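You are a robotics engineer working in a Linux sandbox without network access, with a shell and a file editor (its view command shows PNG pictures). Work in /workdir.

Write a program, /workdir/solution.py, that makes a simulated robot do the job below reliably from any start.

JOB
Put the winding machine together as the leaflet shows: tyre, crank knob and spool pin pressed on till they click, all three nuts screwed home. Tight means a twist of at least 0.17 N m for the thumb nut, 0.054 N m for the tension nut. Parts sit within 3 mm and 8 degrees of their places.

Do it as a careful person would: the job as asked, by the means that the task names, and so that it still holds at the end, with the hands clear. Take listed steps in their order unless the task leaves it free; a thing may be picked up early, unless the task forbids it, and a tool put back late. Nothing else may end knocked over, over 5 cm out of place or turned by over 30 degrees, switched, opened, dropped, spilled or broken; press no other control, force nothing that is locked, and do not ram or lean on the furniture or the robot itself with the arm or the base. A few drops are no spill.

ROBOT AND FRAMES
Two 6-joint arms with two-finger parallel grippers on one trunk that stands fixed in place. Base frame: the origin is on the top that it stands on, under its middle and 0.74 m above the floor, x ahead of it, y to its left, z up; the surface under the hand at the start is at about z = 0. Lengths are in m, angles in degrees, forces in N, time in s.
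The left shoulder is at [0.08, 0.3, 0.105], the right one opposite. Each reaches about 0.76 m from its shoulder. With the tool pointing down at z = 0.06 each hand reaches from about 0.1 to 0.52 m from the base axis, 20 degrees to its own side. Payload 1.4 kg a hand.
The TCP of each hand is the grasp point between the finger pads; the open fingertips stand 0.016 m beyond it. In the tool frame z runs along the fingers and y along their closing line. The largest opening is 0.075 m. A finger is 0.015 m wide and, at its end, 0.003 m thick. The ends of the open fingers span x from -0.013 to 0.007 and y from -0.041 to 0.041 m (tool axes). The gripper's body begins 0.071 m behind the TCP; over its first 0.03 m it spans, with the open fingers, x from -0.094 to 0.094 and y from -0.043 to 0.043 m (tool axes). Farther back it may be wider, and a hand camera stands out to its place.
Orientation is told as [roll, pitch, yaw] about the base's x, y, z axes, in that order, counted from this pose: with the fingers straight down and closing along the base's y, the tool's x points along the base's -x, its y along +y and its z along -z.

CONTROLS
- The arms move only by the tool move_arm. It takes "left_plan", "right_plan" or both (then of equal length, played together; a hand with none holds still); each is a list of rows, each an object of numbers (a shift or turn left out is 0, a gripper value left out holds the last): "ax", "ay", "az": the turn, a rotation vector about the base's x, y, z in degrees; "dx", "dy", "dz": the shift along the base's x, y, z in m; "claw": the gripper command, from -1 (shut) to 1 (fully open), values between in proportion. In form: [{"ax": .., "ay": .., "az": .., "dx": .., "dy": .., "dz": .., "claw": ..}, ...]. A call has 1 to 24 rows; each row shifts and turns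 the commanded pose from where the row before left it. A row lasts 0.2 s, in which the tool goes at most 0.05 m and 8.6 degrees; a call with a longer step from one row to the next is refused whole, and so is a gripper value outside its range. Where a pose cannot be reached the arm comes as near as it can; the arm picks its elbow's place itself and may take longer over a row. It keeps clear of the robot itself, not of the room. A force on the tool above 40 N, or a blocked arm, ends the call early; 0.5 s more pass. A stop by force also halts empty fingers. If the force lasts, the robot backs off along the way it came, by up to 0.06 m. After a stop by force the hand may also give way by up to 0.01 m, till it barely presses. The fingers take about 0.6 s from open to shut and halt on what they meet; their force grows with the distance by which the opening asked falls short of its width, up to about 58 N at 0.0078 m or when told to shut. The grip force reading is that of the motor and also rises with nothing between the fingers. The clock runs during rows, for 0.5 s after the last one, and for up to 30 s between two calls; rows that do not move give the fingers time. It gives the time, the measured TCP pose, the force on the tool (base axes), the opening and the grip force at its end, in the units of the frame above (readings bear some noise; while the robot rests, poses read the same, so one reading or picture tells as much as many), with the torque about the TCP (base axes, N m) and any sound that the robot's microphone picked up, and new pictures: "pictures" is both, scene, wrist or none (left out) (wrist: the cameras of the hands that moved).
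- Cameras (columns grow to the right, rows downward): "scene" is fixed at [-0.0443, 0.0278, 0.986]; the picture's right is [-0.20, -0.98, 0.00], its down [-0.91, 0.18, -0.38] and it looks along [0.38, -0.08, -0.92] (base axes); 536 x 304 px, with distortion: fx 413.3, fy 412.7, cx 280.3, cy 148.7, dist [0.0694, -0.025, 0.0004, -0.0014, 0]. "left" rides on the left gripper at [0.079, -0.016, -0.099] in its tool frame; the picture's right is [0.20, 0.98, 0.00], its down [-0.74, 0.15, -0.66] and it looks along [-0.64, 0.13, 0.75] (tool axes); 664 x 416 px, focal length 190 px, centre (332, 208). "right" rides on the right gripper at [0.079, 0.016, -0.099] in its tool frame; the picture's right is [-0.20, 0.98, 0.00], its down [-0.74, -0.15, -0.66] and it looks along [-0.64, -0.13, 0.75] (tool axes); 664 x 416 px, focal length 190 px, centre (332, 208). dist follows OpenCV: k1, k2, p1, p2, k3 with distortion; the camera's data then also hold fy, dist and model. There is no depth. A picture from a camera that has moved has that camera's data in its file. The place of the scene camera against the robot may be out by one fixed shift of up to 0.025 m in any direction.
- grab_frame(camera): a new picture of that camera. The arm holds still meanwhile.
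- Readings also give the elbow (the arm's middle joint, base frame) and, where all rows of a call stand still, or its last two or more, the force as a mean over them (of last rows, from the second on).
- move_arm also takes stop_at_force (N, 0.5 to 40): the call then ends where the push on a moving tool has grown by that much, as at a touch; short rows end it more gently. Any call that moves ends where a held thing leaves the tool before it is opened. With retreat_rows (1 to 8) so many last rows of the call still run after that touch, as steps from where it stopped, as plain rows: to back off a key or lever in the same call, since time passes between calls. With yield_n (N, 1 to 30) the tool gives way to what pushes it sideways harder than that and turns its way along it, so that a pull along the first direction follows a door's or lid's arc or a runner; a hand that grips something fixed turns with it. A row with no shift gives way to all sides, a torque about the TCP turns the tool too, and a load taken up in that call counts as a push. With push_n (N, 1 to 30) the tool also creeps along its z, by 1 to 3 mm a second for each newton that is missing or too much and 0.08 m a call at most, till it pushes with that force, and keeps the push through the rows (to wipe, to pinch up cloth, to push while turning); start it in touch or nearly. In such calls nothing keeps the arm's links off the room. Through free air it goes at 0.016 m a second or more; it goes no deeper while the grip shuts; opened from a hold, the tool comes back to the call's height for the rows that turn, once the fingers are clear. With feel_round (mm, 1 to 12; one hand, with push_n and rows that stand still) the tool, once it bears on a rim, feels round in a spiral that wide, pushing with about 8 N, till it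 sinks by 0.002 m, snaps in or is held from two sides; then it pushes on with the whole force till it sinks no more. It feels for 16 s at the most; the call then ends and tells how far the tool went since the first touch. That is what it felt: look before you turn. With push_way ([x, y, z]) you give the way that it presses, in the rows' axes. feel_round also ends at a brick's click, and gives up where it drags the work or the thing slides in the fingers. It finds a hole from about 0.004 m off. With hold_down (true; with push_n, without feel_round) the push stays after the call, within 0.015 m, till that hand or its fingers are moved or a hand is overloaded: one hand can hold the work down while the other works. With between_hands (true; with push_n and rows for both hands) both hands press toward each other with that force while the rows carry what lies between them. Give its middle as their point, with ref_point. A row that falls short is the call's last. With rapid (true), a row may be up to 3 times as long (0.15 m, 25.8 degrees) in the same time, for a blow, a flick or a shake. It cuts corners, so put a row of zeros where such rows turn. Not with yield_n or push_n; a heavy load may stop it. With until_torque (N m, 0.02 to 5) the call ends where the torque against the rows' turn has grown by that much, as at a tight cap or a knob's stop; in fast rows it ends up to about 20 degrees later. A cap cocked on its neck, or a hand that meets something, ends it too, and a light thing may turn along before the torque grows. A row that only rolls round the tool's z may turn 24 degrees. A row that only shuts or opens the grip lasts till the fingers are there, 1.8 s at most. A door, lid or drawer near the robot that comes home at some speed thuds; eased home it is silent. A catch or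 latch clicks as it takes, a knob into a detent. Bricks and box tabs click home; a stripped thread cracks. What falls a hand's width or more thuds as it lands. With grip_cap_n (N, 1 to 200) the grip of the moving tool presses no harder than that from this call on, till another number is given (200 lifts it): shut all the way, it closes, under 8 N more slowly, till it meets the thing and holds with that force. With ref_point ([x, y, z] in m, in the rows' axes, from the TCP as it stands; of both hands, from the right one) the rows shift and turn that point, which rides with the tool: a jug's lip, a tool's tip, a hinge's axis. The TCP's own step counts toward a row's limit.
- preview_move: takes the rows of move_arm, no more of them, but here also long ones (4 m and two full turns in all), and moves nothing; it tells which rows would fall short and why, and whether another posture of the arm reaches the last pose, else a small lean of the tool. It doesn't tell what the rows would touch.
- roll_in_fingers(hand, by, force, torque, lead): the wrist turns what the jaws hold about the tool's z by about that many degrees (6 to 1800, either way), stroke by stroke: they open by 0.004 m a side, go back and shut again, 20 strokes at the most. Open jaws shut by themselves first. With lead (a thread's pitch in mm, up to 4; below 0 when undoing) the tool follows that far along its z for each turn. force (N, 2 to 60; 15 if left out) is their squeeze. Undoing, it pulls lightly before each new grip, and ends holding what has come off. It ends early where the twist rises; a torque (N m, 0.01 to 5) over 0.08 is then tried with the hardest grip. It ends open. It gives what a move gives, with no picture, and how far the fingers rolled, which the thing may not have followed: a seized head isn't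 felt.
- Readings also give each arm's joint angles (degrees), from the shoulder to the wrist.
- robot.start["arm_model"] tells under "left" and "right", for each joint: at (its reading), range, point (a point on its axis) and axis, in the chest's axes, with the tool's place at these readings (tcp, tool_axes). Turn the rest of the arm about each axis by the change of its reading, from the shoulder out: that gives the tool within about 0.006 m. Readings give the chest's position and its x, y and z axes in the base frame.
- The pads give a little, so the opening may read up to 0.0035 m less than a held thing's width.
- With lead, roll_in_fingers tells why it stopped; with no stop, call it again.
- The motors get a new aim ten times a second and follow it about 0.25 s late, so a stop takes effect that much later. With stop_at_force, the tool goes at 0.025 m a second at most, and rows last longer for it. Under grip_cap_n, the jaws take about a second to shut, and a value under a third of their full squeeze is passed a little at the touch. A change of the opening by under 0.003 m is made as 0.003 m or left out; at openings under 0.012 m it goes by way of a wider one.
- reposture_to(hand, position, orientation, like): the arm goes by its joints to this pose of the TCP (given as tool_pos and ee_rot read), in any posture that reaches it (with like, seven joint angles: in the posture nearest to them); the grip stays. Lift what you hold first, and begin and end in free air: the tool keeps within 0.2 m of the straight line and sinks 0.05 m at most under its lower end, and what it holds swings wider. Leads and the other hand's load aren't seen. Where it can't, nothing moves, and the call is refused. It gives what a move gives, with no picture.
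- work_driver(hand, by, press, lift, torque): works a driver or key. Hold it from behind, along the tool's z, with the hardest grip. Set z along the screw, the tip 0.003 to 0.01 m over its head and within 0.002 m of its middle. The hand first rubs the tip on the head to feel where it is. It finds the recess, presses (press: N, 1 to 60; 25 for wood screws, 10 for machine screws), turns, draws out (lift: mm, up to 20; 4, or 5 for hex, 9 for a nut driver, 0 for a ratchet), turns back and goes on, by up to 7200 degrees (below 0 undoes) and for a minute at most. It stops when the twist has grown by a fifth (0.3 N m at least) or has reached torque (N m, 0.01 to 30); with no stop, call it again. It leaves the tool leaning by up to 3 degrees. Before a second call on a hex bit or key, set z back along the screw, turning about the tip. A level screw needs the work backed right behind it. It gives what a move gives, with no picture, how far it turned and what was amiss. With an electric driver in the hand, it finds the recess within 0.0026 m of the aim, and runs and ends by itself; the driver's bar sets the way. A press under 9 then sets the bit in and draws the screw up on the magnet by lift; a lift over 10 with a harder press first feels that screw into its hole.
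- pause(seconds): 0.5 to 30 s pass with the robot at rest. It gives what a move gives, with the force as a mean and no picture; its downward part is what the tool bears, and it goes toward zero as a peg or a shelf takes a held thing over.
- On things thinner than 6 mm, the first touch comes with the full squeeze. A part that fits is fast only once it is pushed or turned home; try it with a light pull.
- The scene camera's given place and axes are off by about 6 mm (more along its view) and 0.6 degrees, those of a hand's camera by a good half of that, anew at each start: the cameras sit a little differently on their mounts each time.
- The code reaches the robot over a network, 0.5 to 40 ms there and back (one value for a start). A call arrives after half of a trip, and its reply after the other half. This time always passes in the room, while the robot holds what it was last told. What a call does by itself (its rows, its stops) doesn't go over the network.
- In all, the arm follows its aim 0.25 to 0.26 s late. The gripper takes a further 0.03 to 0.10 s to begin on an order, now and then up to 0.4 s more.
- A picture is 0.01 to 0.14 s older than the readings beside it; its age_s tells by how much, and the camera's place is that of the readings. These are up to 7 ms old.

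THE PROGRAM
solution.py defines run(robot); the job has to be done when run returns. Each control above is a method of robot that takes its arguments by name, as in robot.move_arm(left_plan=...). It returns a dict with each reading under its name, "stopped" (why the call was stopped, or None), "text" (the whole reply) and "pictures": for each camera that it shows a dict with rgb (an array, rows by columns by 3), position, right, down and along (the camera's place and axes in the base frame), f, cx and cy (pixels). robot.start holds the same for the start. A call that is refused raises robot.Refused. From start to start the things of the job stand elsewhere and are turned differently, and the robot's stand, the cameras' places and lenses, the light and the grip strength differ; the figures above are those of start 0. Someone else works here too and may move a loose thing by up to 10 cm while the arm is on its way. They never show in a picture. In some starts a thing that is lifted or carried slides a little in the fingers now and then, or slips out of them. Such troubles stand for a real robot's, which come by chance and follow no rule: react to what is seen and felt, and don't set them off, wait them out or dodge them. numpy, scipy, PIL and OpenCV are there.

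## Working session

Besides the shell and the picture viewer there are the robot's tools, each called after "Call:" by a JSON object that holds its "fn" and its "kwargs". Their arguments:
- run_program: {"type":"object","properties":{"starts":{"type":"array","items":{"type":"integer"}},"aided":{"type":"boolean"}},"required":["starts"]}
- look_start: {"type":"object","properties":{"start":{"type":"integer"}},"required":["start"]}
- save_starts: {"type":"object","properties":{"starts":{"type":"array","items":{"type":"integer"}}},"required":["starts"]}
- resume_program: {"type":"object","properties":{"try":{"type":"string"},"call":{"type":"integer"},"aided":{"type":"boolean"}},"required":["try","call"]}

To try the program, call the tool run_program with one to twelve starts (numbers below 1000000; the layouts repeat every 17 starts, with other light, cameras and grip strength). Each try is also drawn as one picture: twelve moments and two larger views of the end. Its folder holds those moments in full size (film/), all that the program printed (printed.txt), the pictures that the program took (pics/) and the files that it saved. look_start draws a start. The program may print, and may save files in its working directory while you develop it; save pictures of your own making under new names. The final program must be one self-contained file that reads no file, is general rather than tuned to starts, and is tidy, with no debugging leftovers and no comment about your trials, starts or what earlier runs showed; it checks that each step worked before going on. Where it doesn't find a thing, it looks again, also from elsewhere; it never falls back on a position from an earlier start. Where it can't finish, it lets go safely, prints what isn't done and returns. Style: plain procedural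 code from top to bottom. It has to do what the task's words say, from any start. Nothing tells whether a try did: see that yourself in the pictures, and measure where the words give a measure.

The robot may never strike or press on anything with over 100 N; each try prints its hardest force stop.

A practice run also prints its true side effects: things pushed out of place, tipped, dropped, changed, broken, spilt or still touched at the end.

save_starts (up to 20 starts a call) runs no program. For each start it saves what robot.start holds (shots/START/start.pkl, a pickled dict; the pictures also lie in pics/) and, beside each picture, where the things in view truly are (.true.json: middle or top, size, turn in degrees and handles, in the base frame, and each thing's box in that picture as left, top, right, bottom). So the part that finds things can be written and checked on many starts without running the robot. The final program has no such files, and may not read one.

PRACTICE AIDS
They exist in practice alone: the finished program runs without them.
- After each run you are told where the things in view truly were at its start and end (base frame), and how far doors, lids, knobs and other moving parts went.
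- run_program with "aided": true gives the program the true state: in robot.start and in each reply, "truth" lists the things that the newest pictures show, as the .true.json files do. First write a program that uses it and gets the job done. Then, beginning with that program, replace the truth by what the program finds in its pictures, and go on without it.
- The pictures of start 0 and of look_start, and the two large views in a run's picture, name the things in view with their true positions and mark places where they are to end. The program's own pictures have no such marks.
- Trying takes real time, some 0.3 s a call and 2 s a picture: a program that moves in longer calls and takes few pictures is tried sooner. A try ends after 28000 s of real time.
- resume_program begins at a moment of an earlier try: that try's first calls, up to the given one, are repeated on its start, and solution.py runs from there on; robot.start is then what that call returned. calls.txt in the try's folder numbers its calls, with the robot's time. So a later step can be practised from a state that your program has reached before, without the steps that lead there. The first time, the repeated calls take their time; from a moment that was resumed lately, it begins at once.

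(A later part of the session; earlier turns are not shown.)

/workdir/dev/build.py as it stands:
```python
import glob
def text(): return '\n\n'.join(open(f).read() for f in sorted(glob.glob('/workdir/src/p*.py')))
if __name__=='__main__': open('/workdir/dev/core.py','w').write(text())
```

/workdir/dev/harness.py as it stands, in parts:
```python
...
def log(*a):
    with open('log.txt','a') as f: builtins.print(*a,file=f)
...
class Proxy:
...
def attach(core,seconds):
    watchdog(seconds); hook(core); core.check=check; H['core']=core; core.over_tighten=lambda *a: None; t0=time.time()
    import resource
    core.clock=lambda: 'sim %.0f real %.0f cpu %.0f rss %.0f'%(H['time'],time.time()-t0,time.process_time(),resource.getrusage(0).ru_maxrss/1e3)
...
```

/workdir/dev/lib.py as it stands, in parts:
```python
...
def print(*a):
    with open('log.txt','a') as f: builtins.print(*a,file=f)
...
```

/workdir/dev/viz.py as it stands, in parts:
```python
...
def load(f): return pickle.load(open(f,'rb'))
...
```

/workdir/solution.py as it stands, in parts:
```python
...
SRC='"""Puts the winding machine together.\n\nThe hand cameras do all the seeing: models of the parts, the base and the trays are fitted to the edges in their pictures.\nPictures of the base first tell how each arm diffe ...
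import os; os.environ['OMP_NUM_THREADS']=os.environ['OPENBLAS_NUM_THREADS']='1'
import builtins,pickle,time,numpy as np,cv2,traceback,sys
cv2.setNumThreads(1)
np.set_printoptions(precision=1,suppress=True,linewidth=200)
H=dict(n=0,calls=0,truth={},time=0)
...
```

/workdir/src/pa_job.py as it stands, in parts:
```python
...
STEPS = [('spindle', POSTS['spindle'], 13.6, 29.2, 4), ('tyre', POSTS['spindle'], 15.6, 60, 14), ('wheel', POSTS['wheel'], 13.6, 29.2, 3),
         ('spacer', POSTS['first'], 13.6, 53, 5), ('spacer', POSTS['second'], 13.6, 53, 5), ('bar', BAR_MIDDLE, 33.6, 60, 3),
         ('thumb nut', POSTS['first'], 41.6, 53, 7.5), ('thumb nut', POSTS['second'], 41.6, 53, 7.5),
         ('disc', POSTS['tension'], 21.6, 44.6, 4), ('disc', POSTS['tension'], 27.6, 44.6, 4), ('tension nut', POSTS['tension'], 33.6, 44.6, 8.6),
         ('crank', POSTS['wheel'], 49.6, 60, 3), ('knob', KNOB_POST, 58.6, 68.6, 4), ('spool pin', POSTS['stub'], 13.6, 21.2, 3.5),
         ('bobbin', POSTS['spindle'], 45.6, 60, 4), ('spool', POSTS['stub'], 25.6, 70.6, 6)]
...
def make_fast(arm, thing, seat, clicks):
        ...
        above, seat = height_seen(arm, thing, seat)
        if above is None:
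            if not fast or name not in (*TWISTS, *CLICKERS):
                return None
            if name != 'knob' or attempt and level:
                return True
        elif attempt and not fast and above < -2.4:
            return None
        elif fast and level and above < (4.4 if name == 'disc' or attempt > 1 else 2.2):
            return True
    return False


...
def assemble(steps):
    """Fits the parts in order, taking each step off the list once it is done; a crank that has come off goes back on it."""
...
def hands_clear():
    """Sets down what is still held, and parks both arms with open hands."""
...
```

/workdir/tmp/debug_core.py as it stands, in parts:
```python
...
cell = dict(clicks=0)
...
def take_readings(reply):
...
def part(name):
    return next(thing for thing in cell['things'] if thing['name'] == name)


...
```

```bash
cd /workdir; python dev/final.py; cp solution.py tmp/final_032.py; grep -v '^  #\|shot\|base found' runs/032_start59/log.txt | cut -c1-190 | tail -50
```

```text
  first push to 11.9
  pushed to 10.8 (want < 3.0 of 10.4) [ 0.6  1.1 10.8  1.2 -0.7 -0.4]
  HELD merit 0.55 found 0.69 [-0.6  0.7 17.3] axis [-0.2 -0.4]
TRY crank (1.3, 0) start [-0.4  0.3 -0.8 -0.3  0.2  0.1]
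  first push to 2.6
  pushed to 2.6 (want < 3.0 of 10.4) [-0.   0.3  2.6  0.2 -0.1  0. ]
SEEN crank merit 0.52 [-0.8 -0.8  1.2] true?
===== knob sim 901 real 128 cpu 4 rss 152
KNOB ARM left 6.59095335909424 2.3296838848596778e-05
LOOK knob [(0.47, array([158.7, 214. ,  10.9]), 88), (0.4, array([157.8, 212.5,   8.4]), 89)] true?
PICK knob merit 0.47 [-1.7 -0.6  0.3] {'cost': 4.0, 'direct': 0.0, 'lean': -90.0, 'opening': 40.5, 'merit': 4.5, 'room': 4.5, 'aside': 0.0, 'less': 0.0, 'hover': 25.8, 'rise': 2.6, 'elbow': 
  miss [-0.4  0.4 -0.8]
  HELD merit 0.62 found 0.75 [  2.6 -15.4   8.6] axis [-0.2 57.3]
  ahead [331.1 -55.8   0. ] [ 0.1 -1.   0. ] 3.0746509903859933 (-60, 4.5)
  ahead [331.1 -55.8   0. ] [-0.9  0.4  0. ] 0.6565933854944284 None
  ahead [331.1 -55.8   0. ] [ 0.6 -0.8  0. ] 2.782248914324373 (-60, 4.5)
  ahead [331.1 -55.8   0. ] [-0.6  0.8  0. ] 2.6844177523422936 (60, np.float64(3.8178500475278856))
  ahead [331.1 -55.8   0. ] [ 0.9 -0.4  0. ] 2.476739947838905 (60, 4.5)
  ahead [331.1 -55.8   0. ] [-0.1  1.   0. ] 2.3920156762806735 (60, 4.5)
  ahead [331.1 -55.8   0. ] [1.  0.1 0. ] -0.09334836155349713 None
  ahead [331.1 -55.8   0. ] [0.4 0.9 0. ] -0.14226394254453645 None
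  ahead [331.1 -55.8   0. ] [0.8 0.6 0. ] -0.1979110425470889 None
  ahead [265.  -94.9   0. ] [-0. -1.  0.] 4.842727979646152 (-50, 4.5)
  ahead [265.  -94.9   0. ] [-0.5  0.9  0. ] 0.2189982077497321 None
  ahead [265.  -94.9   0. ] [ 1. -0.  0.] 2.3285095631544146 (60, 4.5)
  ahead [265.  -94.9   0. ] [0. 1. 0.] -0.04272797964615194 None
REST (array([265.6, -81.1,   8.1]), np.float64(89.00000000000003), array([-0.,  0., -1.]))
LOOK knob [(0.65, array([264.2, -94. ,   8.3]), 89), (0.65, array([264.2, -94. ,   8.3]), 89)] true?
PICK knob merit 0.50 [-0.1 -0.7 -0.4] {'cost': 2.4, 'direct': 0.0, 'lean': -50.0, 'opening': 30.6, 'merit': 4.5, 'room': 4.5, 'aside': 0.0, 'less': 0.0, 'hover': 25.8, 'rise': -0.0, 'elbow':
  miss [-0.6  0.3 -0.1]
  HELD merit 0.38 found 0.56 [-13.    0.3  22.8] axis [41.2  0.5]
REST (array([ 311.1, -188.1,    5.6]), np.float64(0.0), array([ 0.7,  0. , -0.7]))
LOOK knob [(0.62, array([ 307.4, -187.6,   20.6]), 0)] true?
PICK knob merit 0.40 [ 0.2 -0.6 -0.4] {'cost': 0.0, 'direct': 1.0, 'lean': 0.0, 'opening': 30.6, 'merit': 4.5, 'room': 4.5, 'aside': 0.0, 'less': 0.0, 'hover': 24.0, 'rise': 1.0, 'elbow': 85
  miss [-0.5 -0.5 -0.3]
  HELD merit 0.51 found 0.73 [-0.9  0.6 27.5] axis [-0.3 -0.1]
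  HELD merit 0.44 found 0.65 [-0.8  0.8 27.3] axis [-0.3 -0.2]
  crank merit 0.35 found 0.64 yaw 2.6 [ 56.1 -20.7  69.7] true?
TRY knob (0, 0) start [ 0.3  0.1 -0.5 -0.1 -0.1  0. ]
  first push to 0.4
  PRESS 19 22 1 [-1.2  2.3  0.3  1.1 -0.3 -0.4]
  PRESS 0 None 1 [-0.1  1.4  0.6  0.   0.4 -0. ]
  pushed to 0.6 (want < 4.0 of 10.0) [ 0.3  0.8  0.6  0.6 -0.1  0.1]
  LEVEL [-0.8  1.2 -2. ]
SEEN knob merit 0.58 [-0.8  0.   4. ] true?
  LEVEL [ 0.4 -0.2 -2.4]
SEEN knob merit 0.56 [-0.8 -0.8  2.4] true?
  LEVEL [ 0.2  0.8 -0.9]
SEEN knob merit 0.53 [-0.8  0.8  0.4] true?
END [] sim 1048 real 347 cpu 11 rss 154
```

View /workdir/runs/032_start59/film.png

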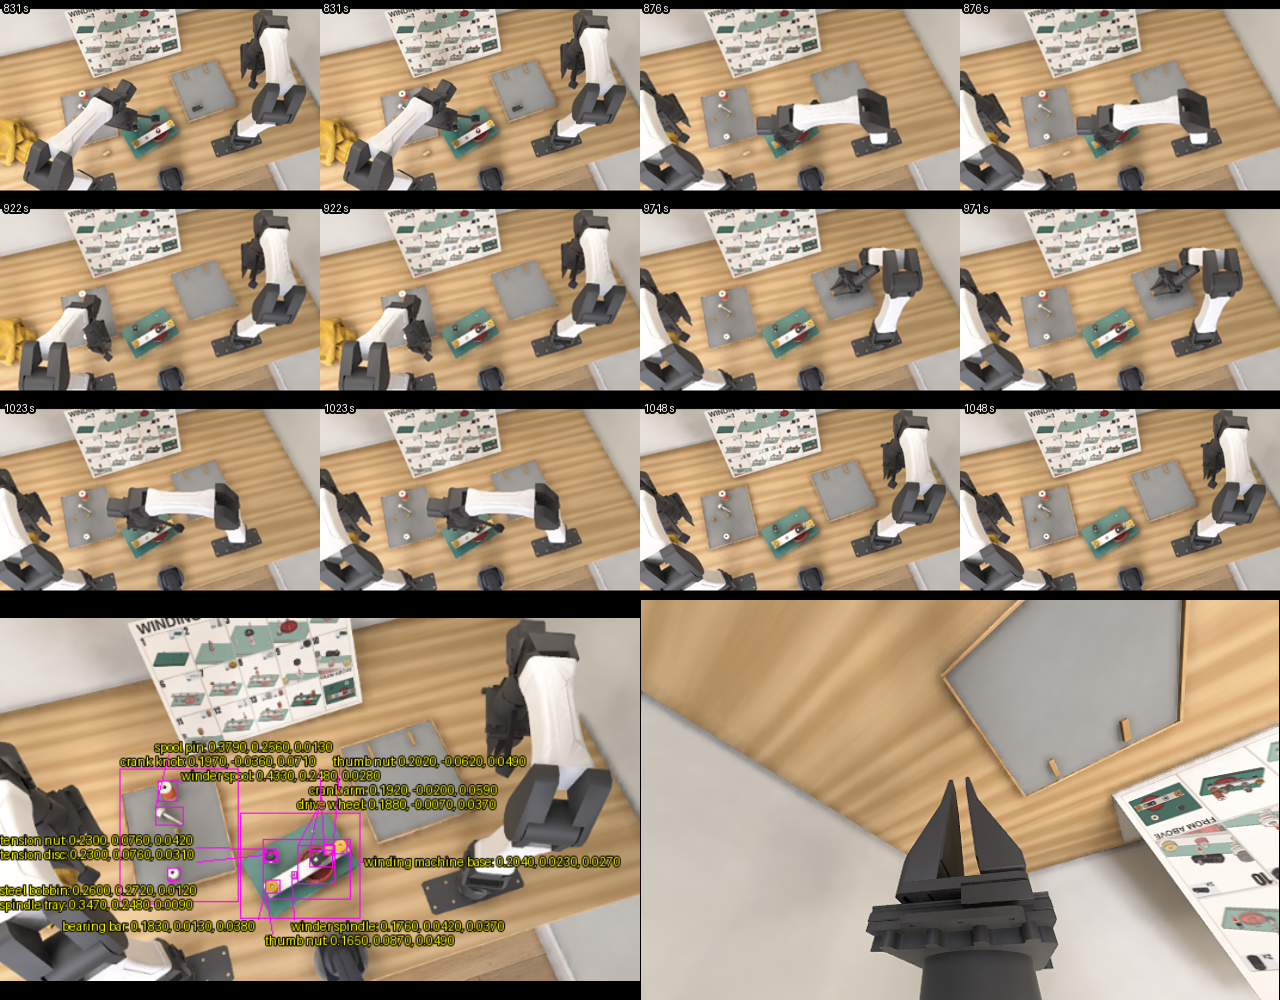

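```bash
cd /workdir && sed -i "s/(4.4 if name == 'disc' or attempt > 1 else 2.2)/(4.4 if name in ('disc', 'knob') or attempt > 1 else 2.2)/" src/pa_job.py && python dev/final.py && cp solution.py tmp/final_033.py && python - <<'EOF'
import symtable,builtins,ast,re,glob
s=open('solution.py').read()
top=symtable.symtable(s,'s','exec'); g={x.get_name() for x in top.get_symbols() if x.is_assigned() or x.is_imported() or x.is_namespace()}
used=set()
def walk(t):
    for x in t.get_symbols():
        if x.is_referenced() and (x.is_global() or t is top):
            used.add(x.get_name())
            if x.get_name() not in g and not hasattr(builtins,x.get_name()): print('UNDEF',x.get_name(),t.get_name())
    for c in t.get_children(): walk(c)
walk(top); print('unused',g-used)
print([l.strip()[:70] for l in s.splitlines() if 'print(' in l or 'open(' in l])
rows=[]
for f in glob.glob('runs/030*/log.txt'):
    step=None
    for l in open(f):
        if l.startswith('====='): step=l[6:].split(' sim')[0]
        m=re.match(r'  pushed to (\S+) \(want < (\S+) of \S+ \[(.*)\]',l)
        if m and step and 'nut' in step and float(m[1])<float(m[2]):
            v=[float(x) for x in m[3].split()]; rows.append((float(m[1]),round((v[0]**2+v[1]**2)**.5,1),f[14:16]))
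print(sorted(rows))
out="import sys,types\nSRC=%r\n"%s+open('dev/harness.py').read()+'''
core=types.ModuleType('core'); exec(compile(SRC,'core','exec'),core.__dict__); attach(core,820)
def run(robot):
    robot=Proxy(robot)
    old=[t for t in pickle.load(open('/workdir/runs/030_start59/before562.pkl','rb'))['things'] if t['name']=='crank'][0]
    core.cell.update(pickle.load(open('/workdir/runs/030_start59/before589.pkl','rb')),robot=robot)
    core.take_readings(robot.start)
    core.part('crank').update(fitted=False,pose=old['pose'])
    steps=core.STEPS[11:]
    core.TIME_LIMIT=1310
    try: core.assemble(steps); core.hands_clear(); log('END',steps,core.clock())
    except Exception: log(traceback.format_exc())
'''
open('solution.py','w').write(out)
EOF
```

```text
unused {'TRAY_RIM', '_', 'run', 'filling', 'bore'}
["print('Could not go on:', trouble)", "print('Not done: ' + ', '.join(step[0] for step in steps) if steps els"]
[(1.4, 6.6, '66'), (3.6, 0.7, '55'), (3.6, 0.8, '52'), (4.1, 0.1, '51'), (4.1, 0.6, '63'), (4.5, 1.0, '67'), (4.8, 0.4, '53'), (4.9, 0.4, '55'), (4.9, 0.4, '66'), (4.9, 0.5, '67'), (4.9, 0.7, '51'), (4.9, 0.9, '54'), (4.9, 1.4, '59'), (5.1, 0.5, '60'), (5.1, 0.9, '53'), (5.2, 0.0, '62'), (5.2, 1.4, '60'), (5.3, 0.6, '52'), (5.3, 0.8, '54'), (5.3, 0.8, '63'), (5.3, 1.6, '63'), (5.4, 0.5, '60'), (5.4, 0.9, '59'), (5.4, 1.0, '54'), (5.5, 0.0, '53'), (5.6, 0.5, '55'), (5.7, 0.7, '67'), (5.7, 1.2, '62'), (5.8, 0.9, '52'), (5.9, 1.2, '51'), (6.6, 0.5, '66'), (6.6, 1.3, '62'), (7.1, 0.8, '59')]
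```

Call:
{"fn": "resume_program", "kwargs": {"try": "030_start59", "call": 589, "aided": false}}

```text
start 59: the program ran to its end; ended at 1150 s after 295 calls; force stops 0; side effects: none; picture: runs/033_start59/film.png
truly, at the start (base frame, m): winding machine base middle [0.291, 0.011, 0.027], turned -124.0 degrees; winder spindle middle [0.277, 0.334, 0.029], turned -25.0 degrees; drive wheel middle [0.322, -0.196, 0.029], turned -87.0 degrees; spacer middle [0.252, -0.325, 0.016], turned -175.0 degrees; spacer middle [0.219, -0.253, 0.016], turned -96.0 degrees; bearing bar middle [0.405, -0.247, 0.017], turned -87.0 degrees; crank arm middle [0.242, -0.197, 0.016], turned -87.0 degrees; steel bobbin middle [0.26, 0.273, 0.012], turned 96.0 degrees; tension disc middle [0.347, 0.312, 0.016], turned -90.0 degrees; tension disc middle [0.347, 0.25, 0.016], turned -90.0 degrees; winder spool middle [0.433, 0.249, 0.028], turned -134.0 degrees; rubber tyre middle [0.245, 0.212, 0.011], turned -176.0 degrees; thumb nut middle [0.256, -0.274, 0.013], turned -87.0 degrees; thumb nut middle [0.352, -0.314, 0.013], turned -169.0 degrees; crank knob middle [0.173, 0.21, 0.008], turned -160.0 degrees; tension nut middle [0.377, 0.196, 0.013], turned 171.0 degrees
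truly, at the end (base frame, m): winding machine base middle [0.204, 0.023, 0.027], turned -76.0 degrees; drive wheel middle [0.188, -0.007, 0.037], turned -73.0 degrees; bearing bar middle [0.183, 0.013, 0.038], turned -76.0 degrees; crank arm middle [0.192, -0.02, 0.059], turned -73.0 degrees; steel bobbin middle [0.176, 0.042, 0.052], turned 110.0 degrees; tension disc middle [0.23, 0.076, 0.031], turned -144.0 degrees; tension disc middle [0.23, 0.075, 0.025], turned -100.0 degrees; winder spool middle [0.257, -0.021, 0.048], turned 167.0 degrees; thumb nut middle [0.202, -0.062, 0.049], turned -71.0 degrees; thumb nut middle [0.165, 0.087, 0.049], turned -116.0 degrees; crank knob middle [0.197, -0.036, 0.071], turned 96.0 degrees; tension nut middle [0.23, 0.076, 0.042], turned 133.0 degrees; spool pin middle [0.257, -0.02, 0.043], turned -36.0 degrees; spindle tray middle [0.347, 0.248, 0.009], turned -90.0 degrees; wheel tray middle [0.32, -0.251, 0.007], turned -87.0 degrees; yellow t-shirt middle [0.341, 0.557, 0.032], its own corners (two of the hem, then the upper outer ends) [[0.337, 0.636, 0.001], [0.345, 0.564, 0.001], [0.243, 0.508, 0.001], [0.418, 0.612, 0.001]], the middle of its top edge [0.318, 0.473, 0.005], 20% lying open
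```

```bash
cd /workdir && cp tmp/final_033.py solution.py && grep -v '^  #\|shot' runs/033_start59/log.txt | tail; grep -c "heard: snap\|heard:.*click" runs/033_start59/log.txt; grep "heard" runs/033_start59/log.txt | cut -c1-30,150-260
```

```text
END [] sim 1150 real 467 cpu 17 rss 158
2
  #105 t972.6 r  n12 d[0. 0. 0 2 -6 22] T[-0.01, 0.11, 0.08] w15.2 g51  heard: snap
  #183 t1080.8 l  n12 d[0. 0. 8.9 -39.3  40.5] F[ 0 -1  1] T[0.1, -0.02, -0.01] w18.4 g51 stopped in row 12 (left hand): it sank and bears ag
```

```bash
cd /workdir && grep -n "TRAY_RIM\|filling\|\bbore\b" solution.py | cut -c1-200; grep -n "TRAY_RIM\|filling\|\bbore\b" src/*.py | cut -c1-120; grep -n '^\s*#' solution.py | cut -c1-190; grep -n -i '"""[^"]*\b\(trial\|start [0-9]\|earlier run\|runs showed\|debug\)' solution.py
```

```text
203:def bore(radius, depth, at):
233:                 *[bore(radius, 7.8, (x, 0)) for x, radius in BAR_HOLES.values()]),
245:TRAY_FLOOR, TRAY_RIM = 6, 13
247:               *[loft((0, side), (TRAY_RIM, side), step=4)
939:def filling(body):
945:FILLINGS = {name: filling(body) for name, body in BODIES.items()}
src/p2_shapes.py:27:def bore(radius, depth, at):
src/p2_shapes.py:57:                 *[bore(radius, 7.8, (x, 0)) for x, radius in BAR_HOLES.values()]),
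src/p2_shapes.py:69:TRAY_FLOOR, TRAY_RIM = 6, 13
src/p2_shapes.py:71:               *[loft((0, side), (TRAY_RIM, side), step=4)
src/p7_find.py:17:def filling(body):
src/p7_find.py:23:FILLINGS = {name: filling(body) for name, body in BODIES.items()}
600:# Balls round the left hand's camera, body and finger rails that the middle of the upper arm stays out of (tool frame, mm).
803:    # A roll about a wrong axis tips the tool, which tells where the commanded axis really lies.
1180:# Each grip's width, its height over the part's foot and its depth in the fingers (mm), and its force.
1186:# How much higher (mm) a part comes to sit in the fingers than the pictures before the grasp suggest.
1189:# For each nut, the twist (N m) to which it is tightened and the grip (N) for that.
1855:            # The load stands on its post, which tells how far along the camera's line of sight it really is.
1891:# In the leaflet's order: the part, its place on the base, the heights (mm) of its seat and of the top of its post,
1892:# and how near (mm) to its seat it has to get before it is let go, pressed or turned.
1961:        # The soft arm trails its command by centimetres: take that back before letting go.
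```

View /workdir/runs/033_start59/film.png

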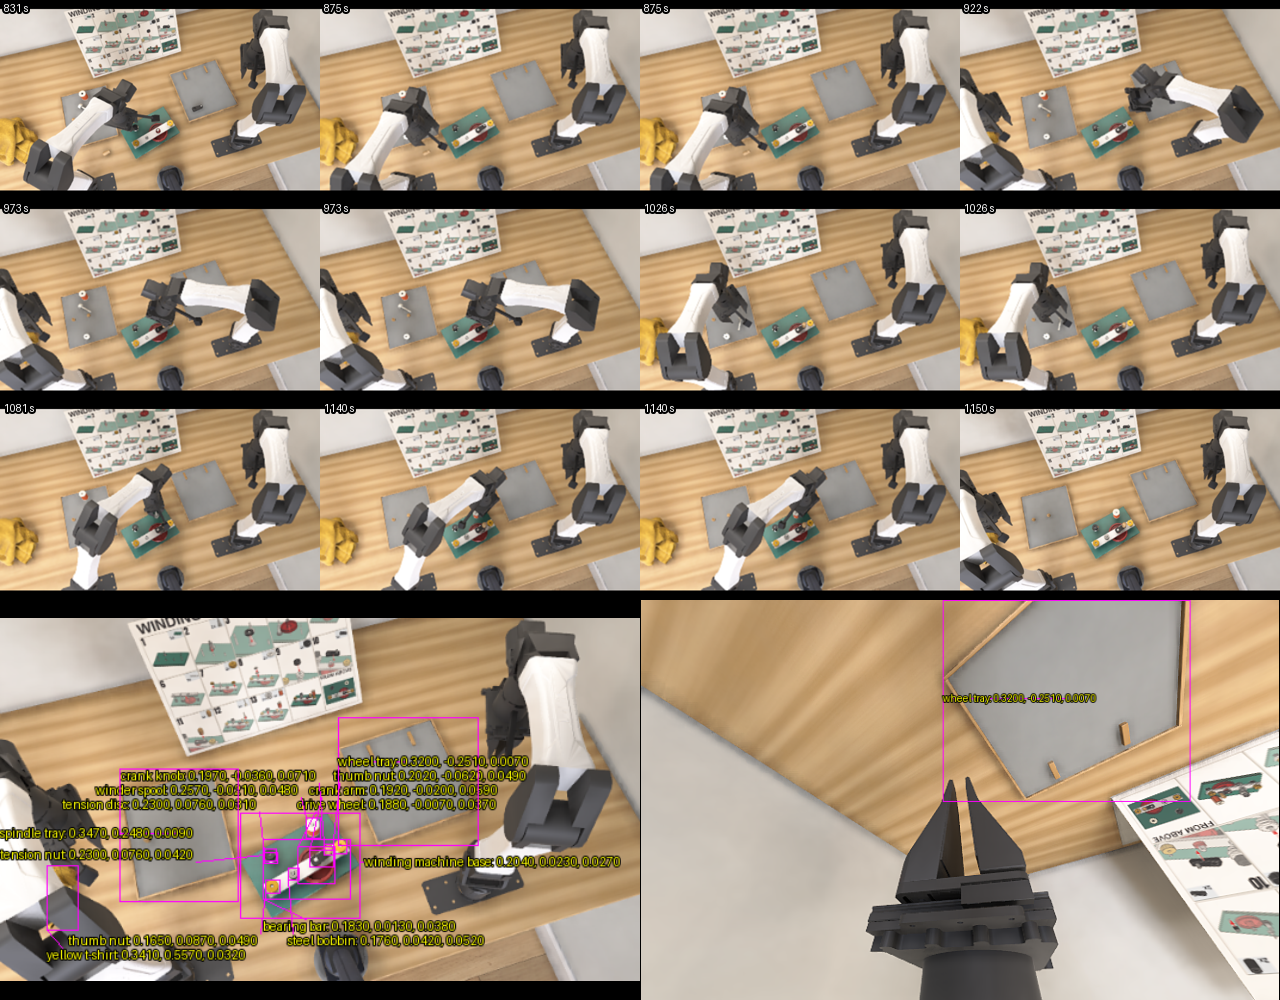

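```bash
cd /workdir && python dev/final.py && cmp solution.py tmp/final_033.py && python -c "import solution; print('imports', callable(solution.run))" && grep -c '#D\|pickle\|traceback' solution.py; grep -H "^LOST" runs/030*/log.txt runs/03[123]*/log.txt | cut -c1-90; tail -qn1 runs/030*/printed.txt | cut -c1-100; grep -H "together\|Not done" runs/030*/log.txt | cut -c1-130
```

```text
imports True
0
runs/030_start59/log.txt:LOST thumb nut 0.0008 true?
runs/030_start51/log.txt:The winding machine is together.
runs/030_start52/log.txt:The winding machine is together.
runs/030_start53/log.txt:The winding machine is together.
runs/030_start54/log.txt:The winding machine is together.
runs/030_start55/log.txt:The winding machine is together.
runs/030_start59/log.txt:The winding machine is together.
runs/030_start60/log.txt:The winding machine is together.
runs/030_start62/log.txt:The winding machine is together.
runs/030_start63/log.txt:The winding machine is together.
runs/030_start66/log.txt:Not done: tension nut, crank, knob, spool pin, bobbin, spool
runs/030_start67/log.txt:The winding machine is together.
```

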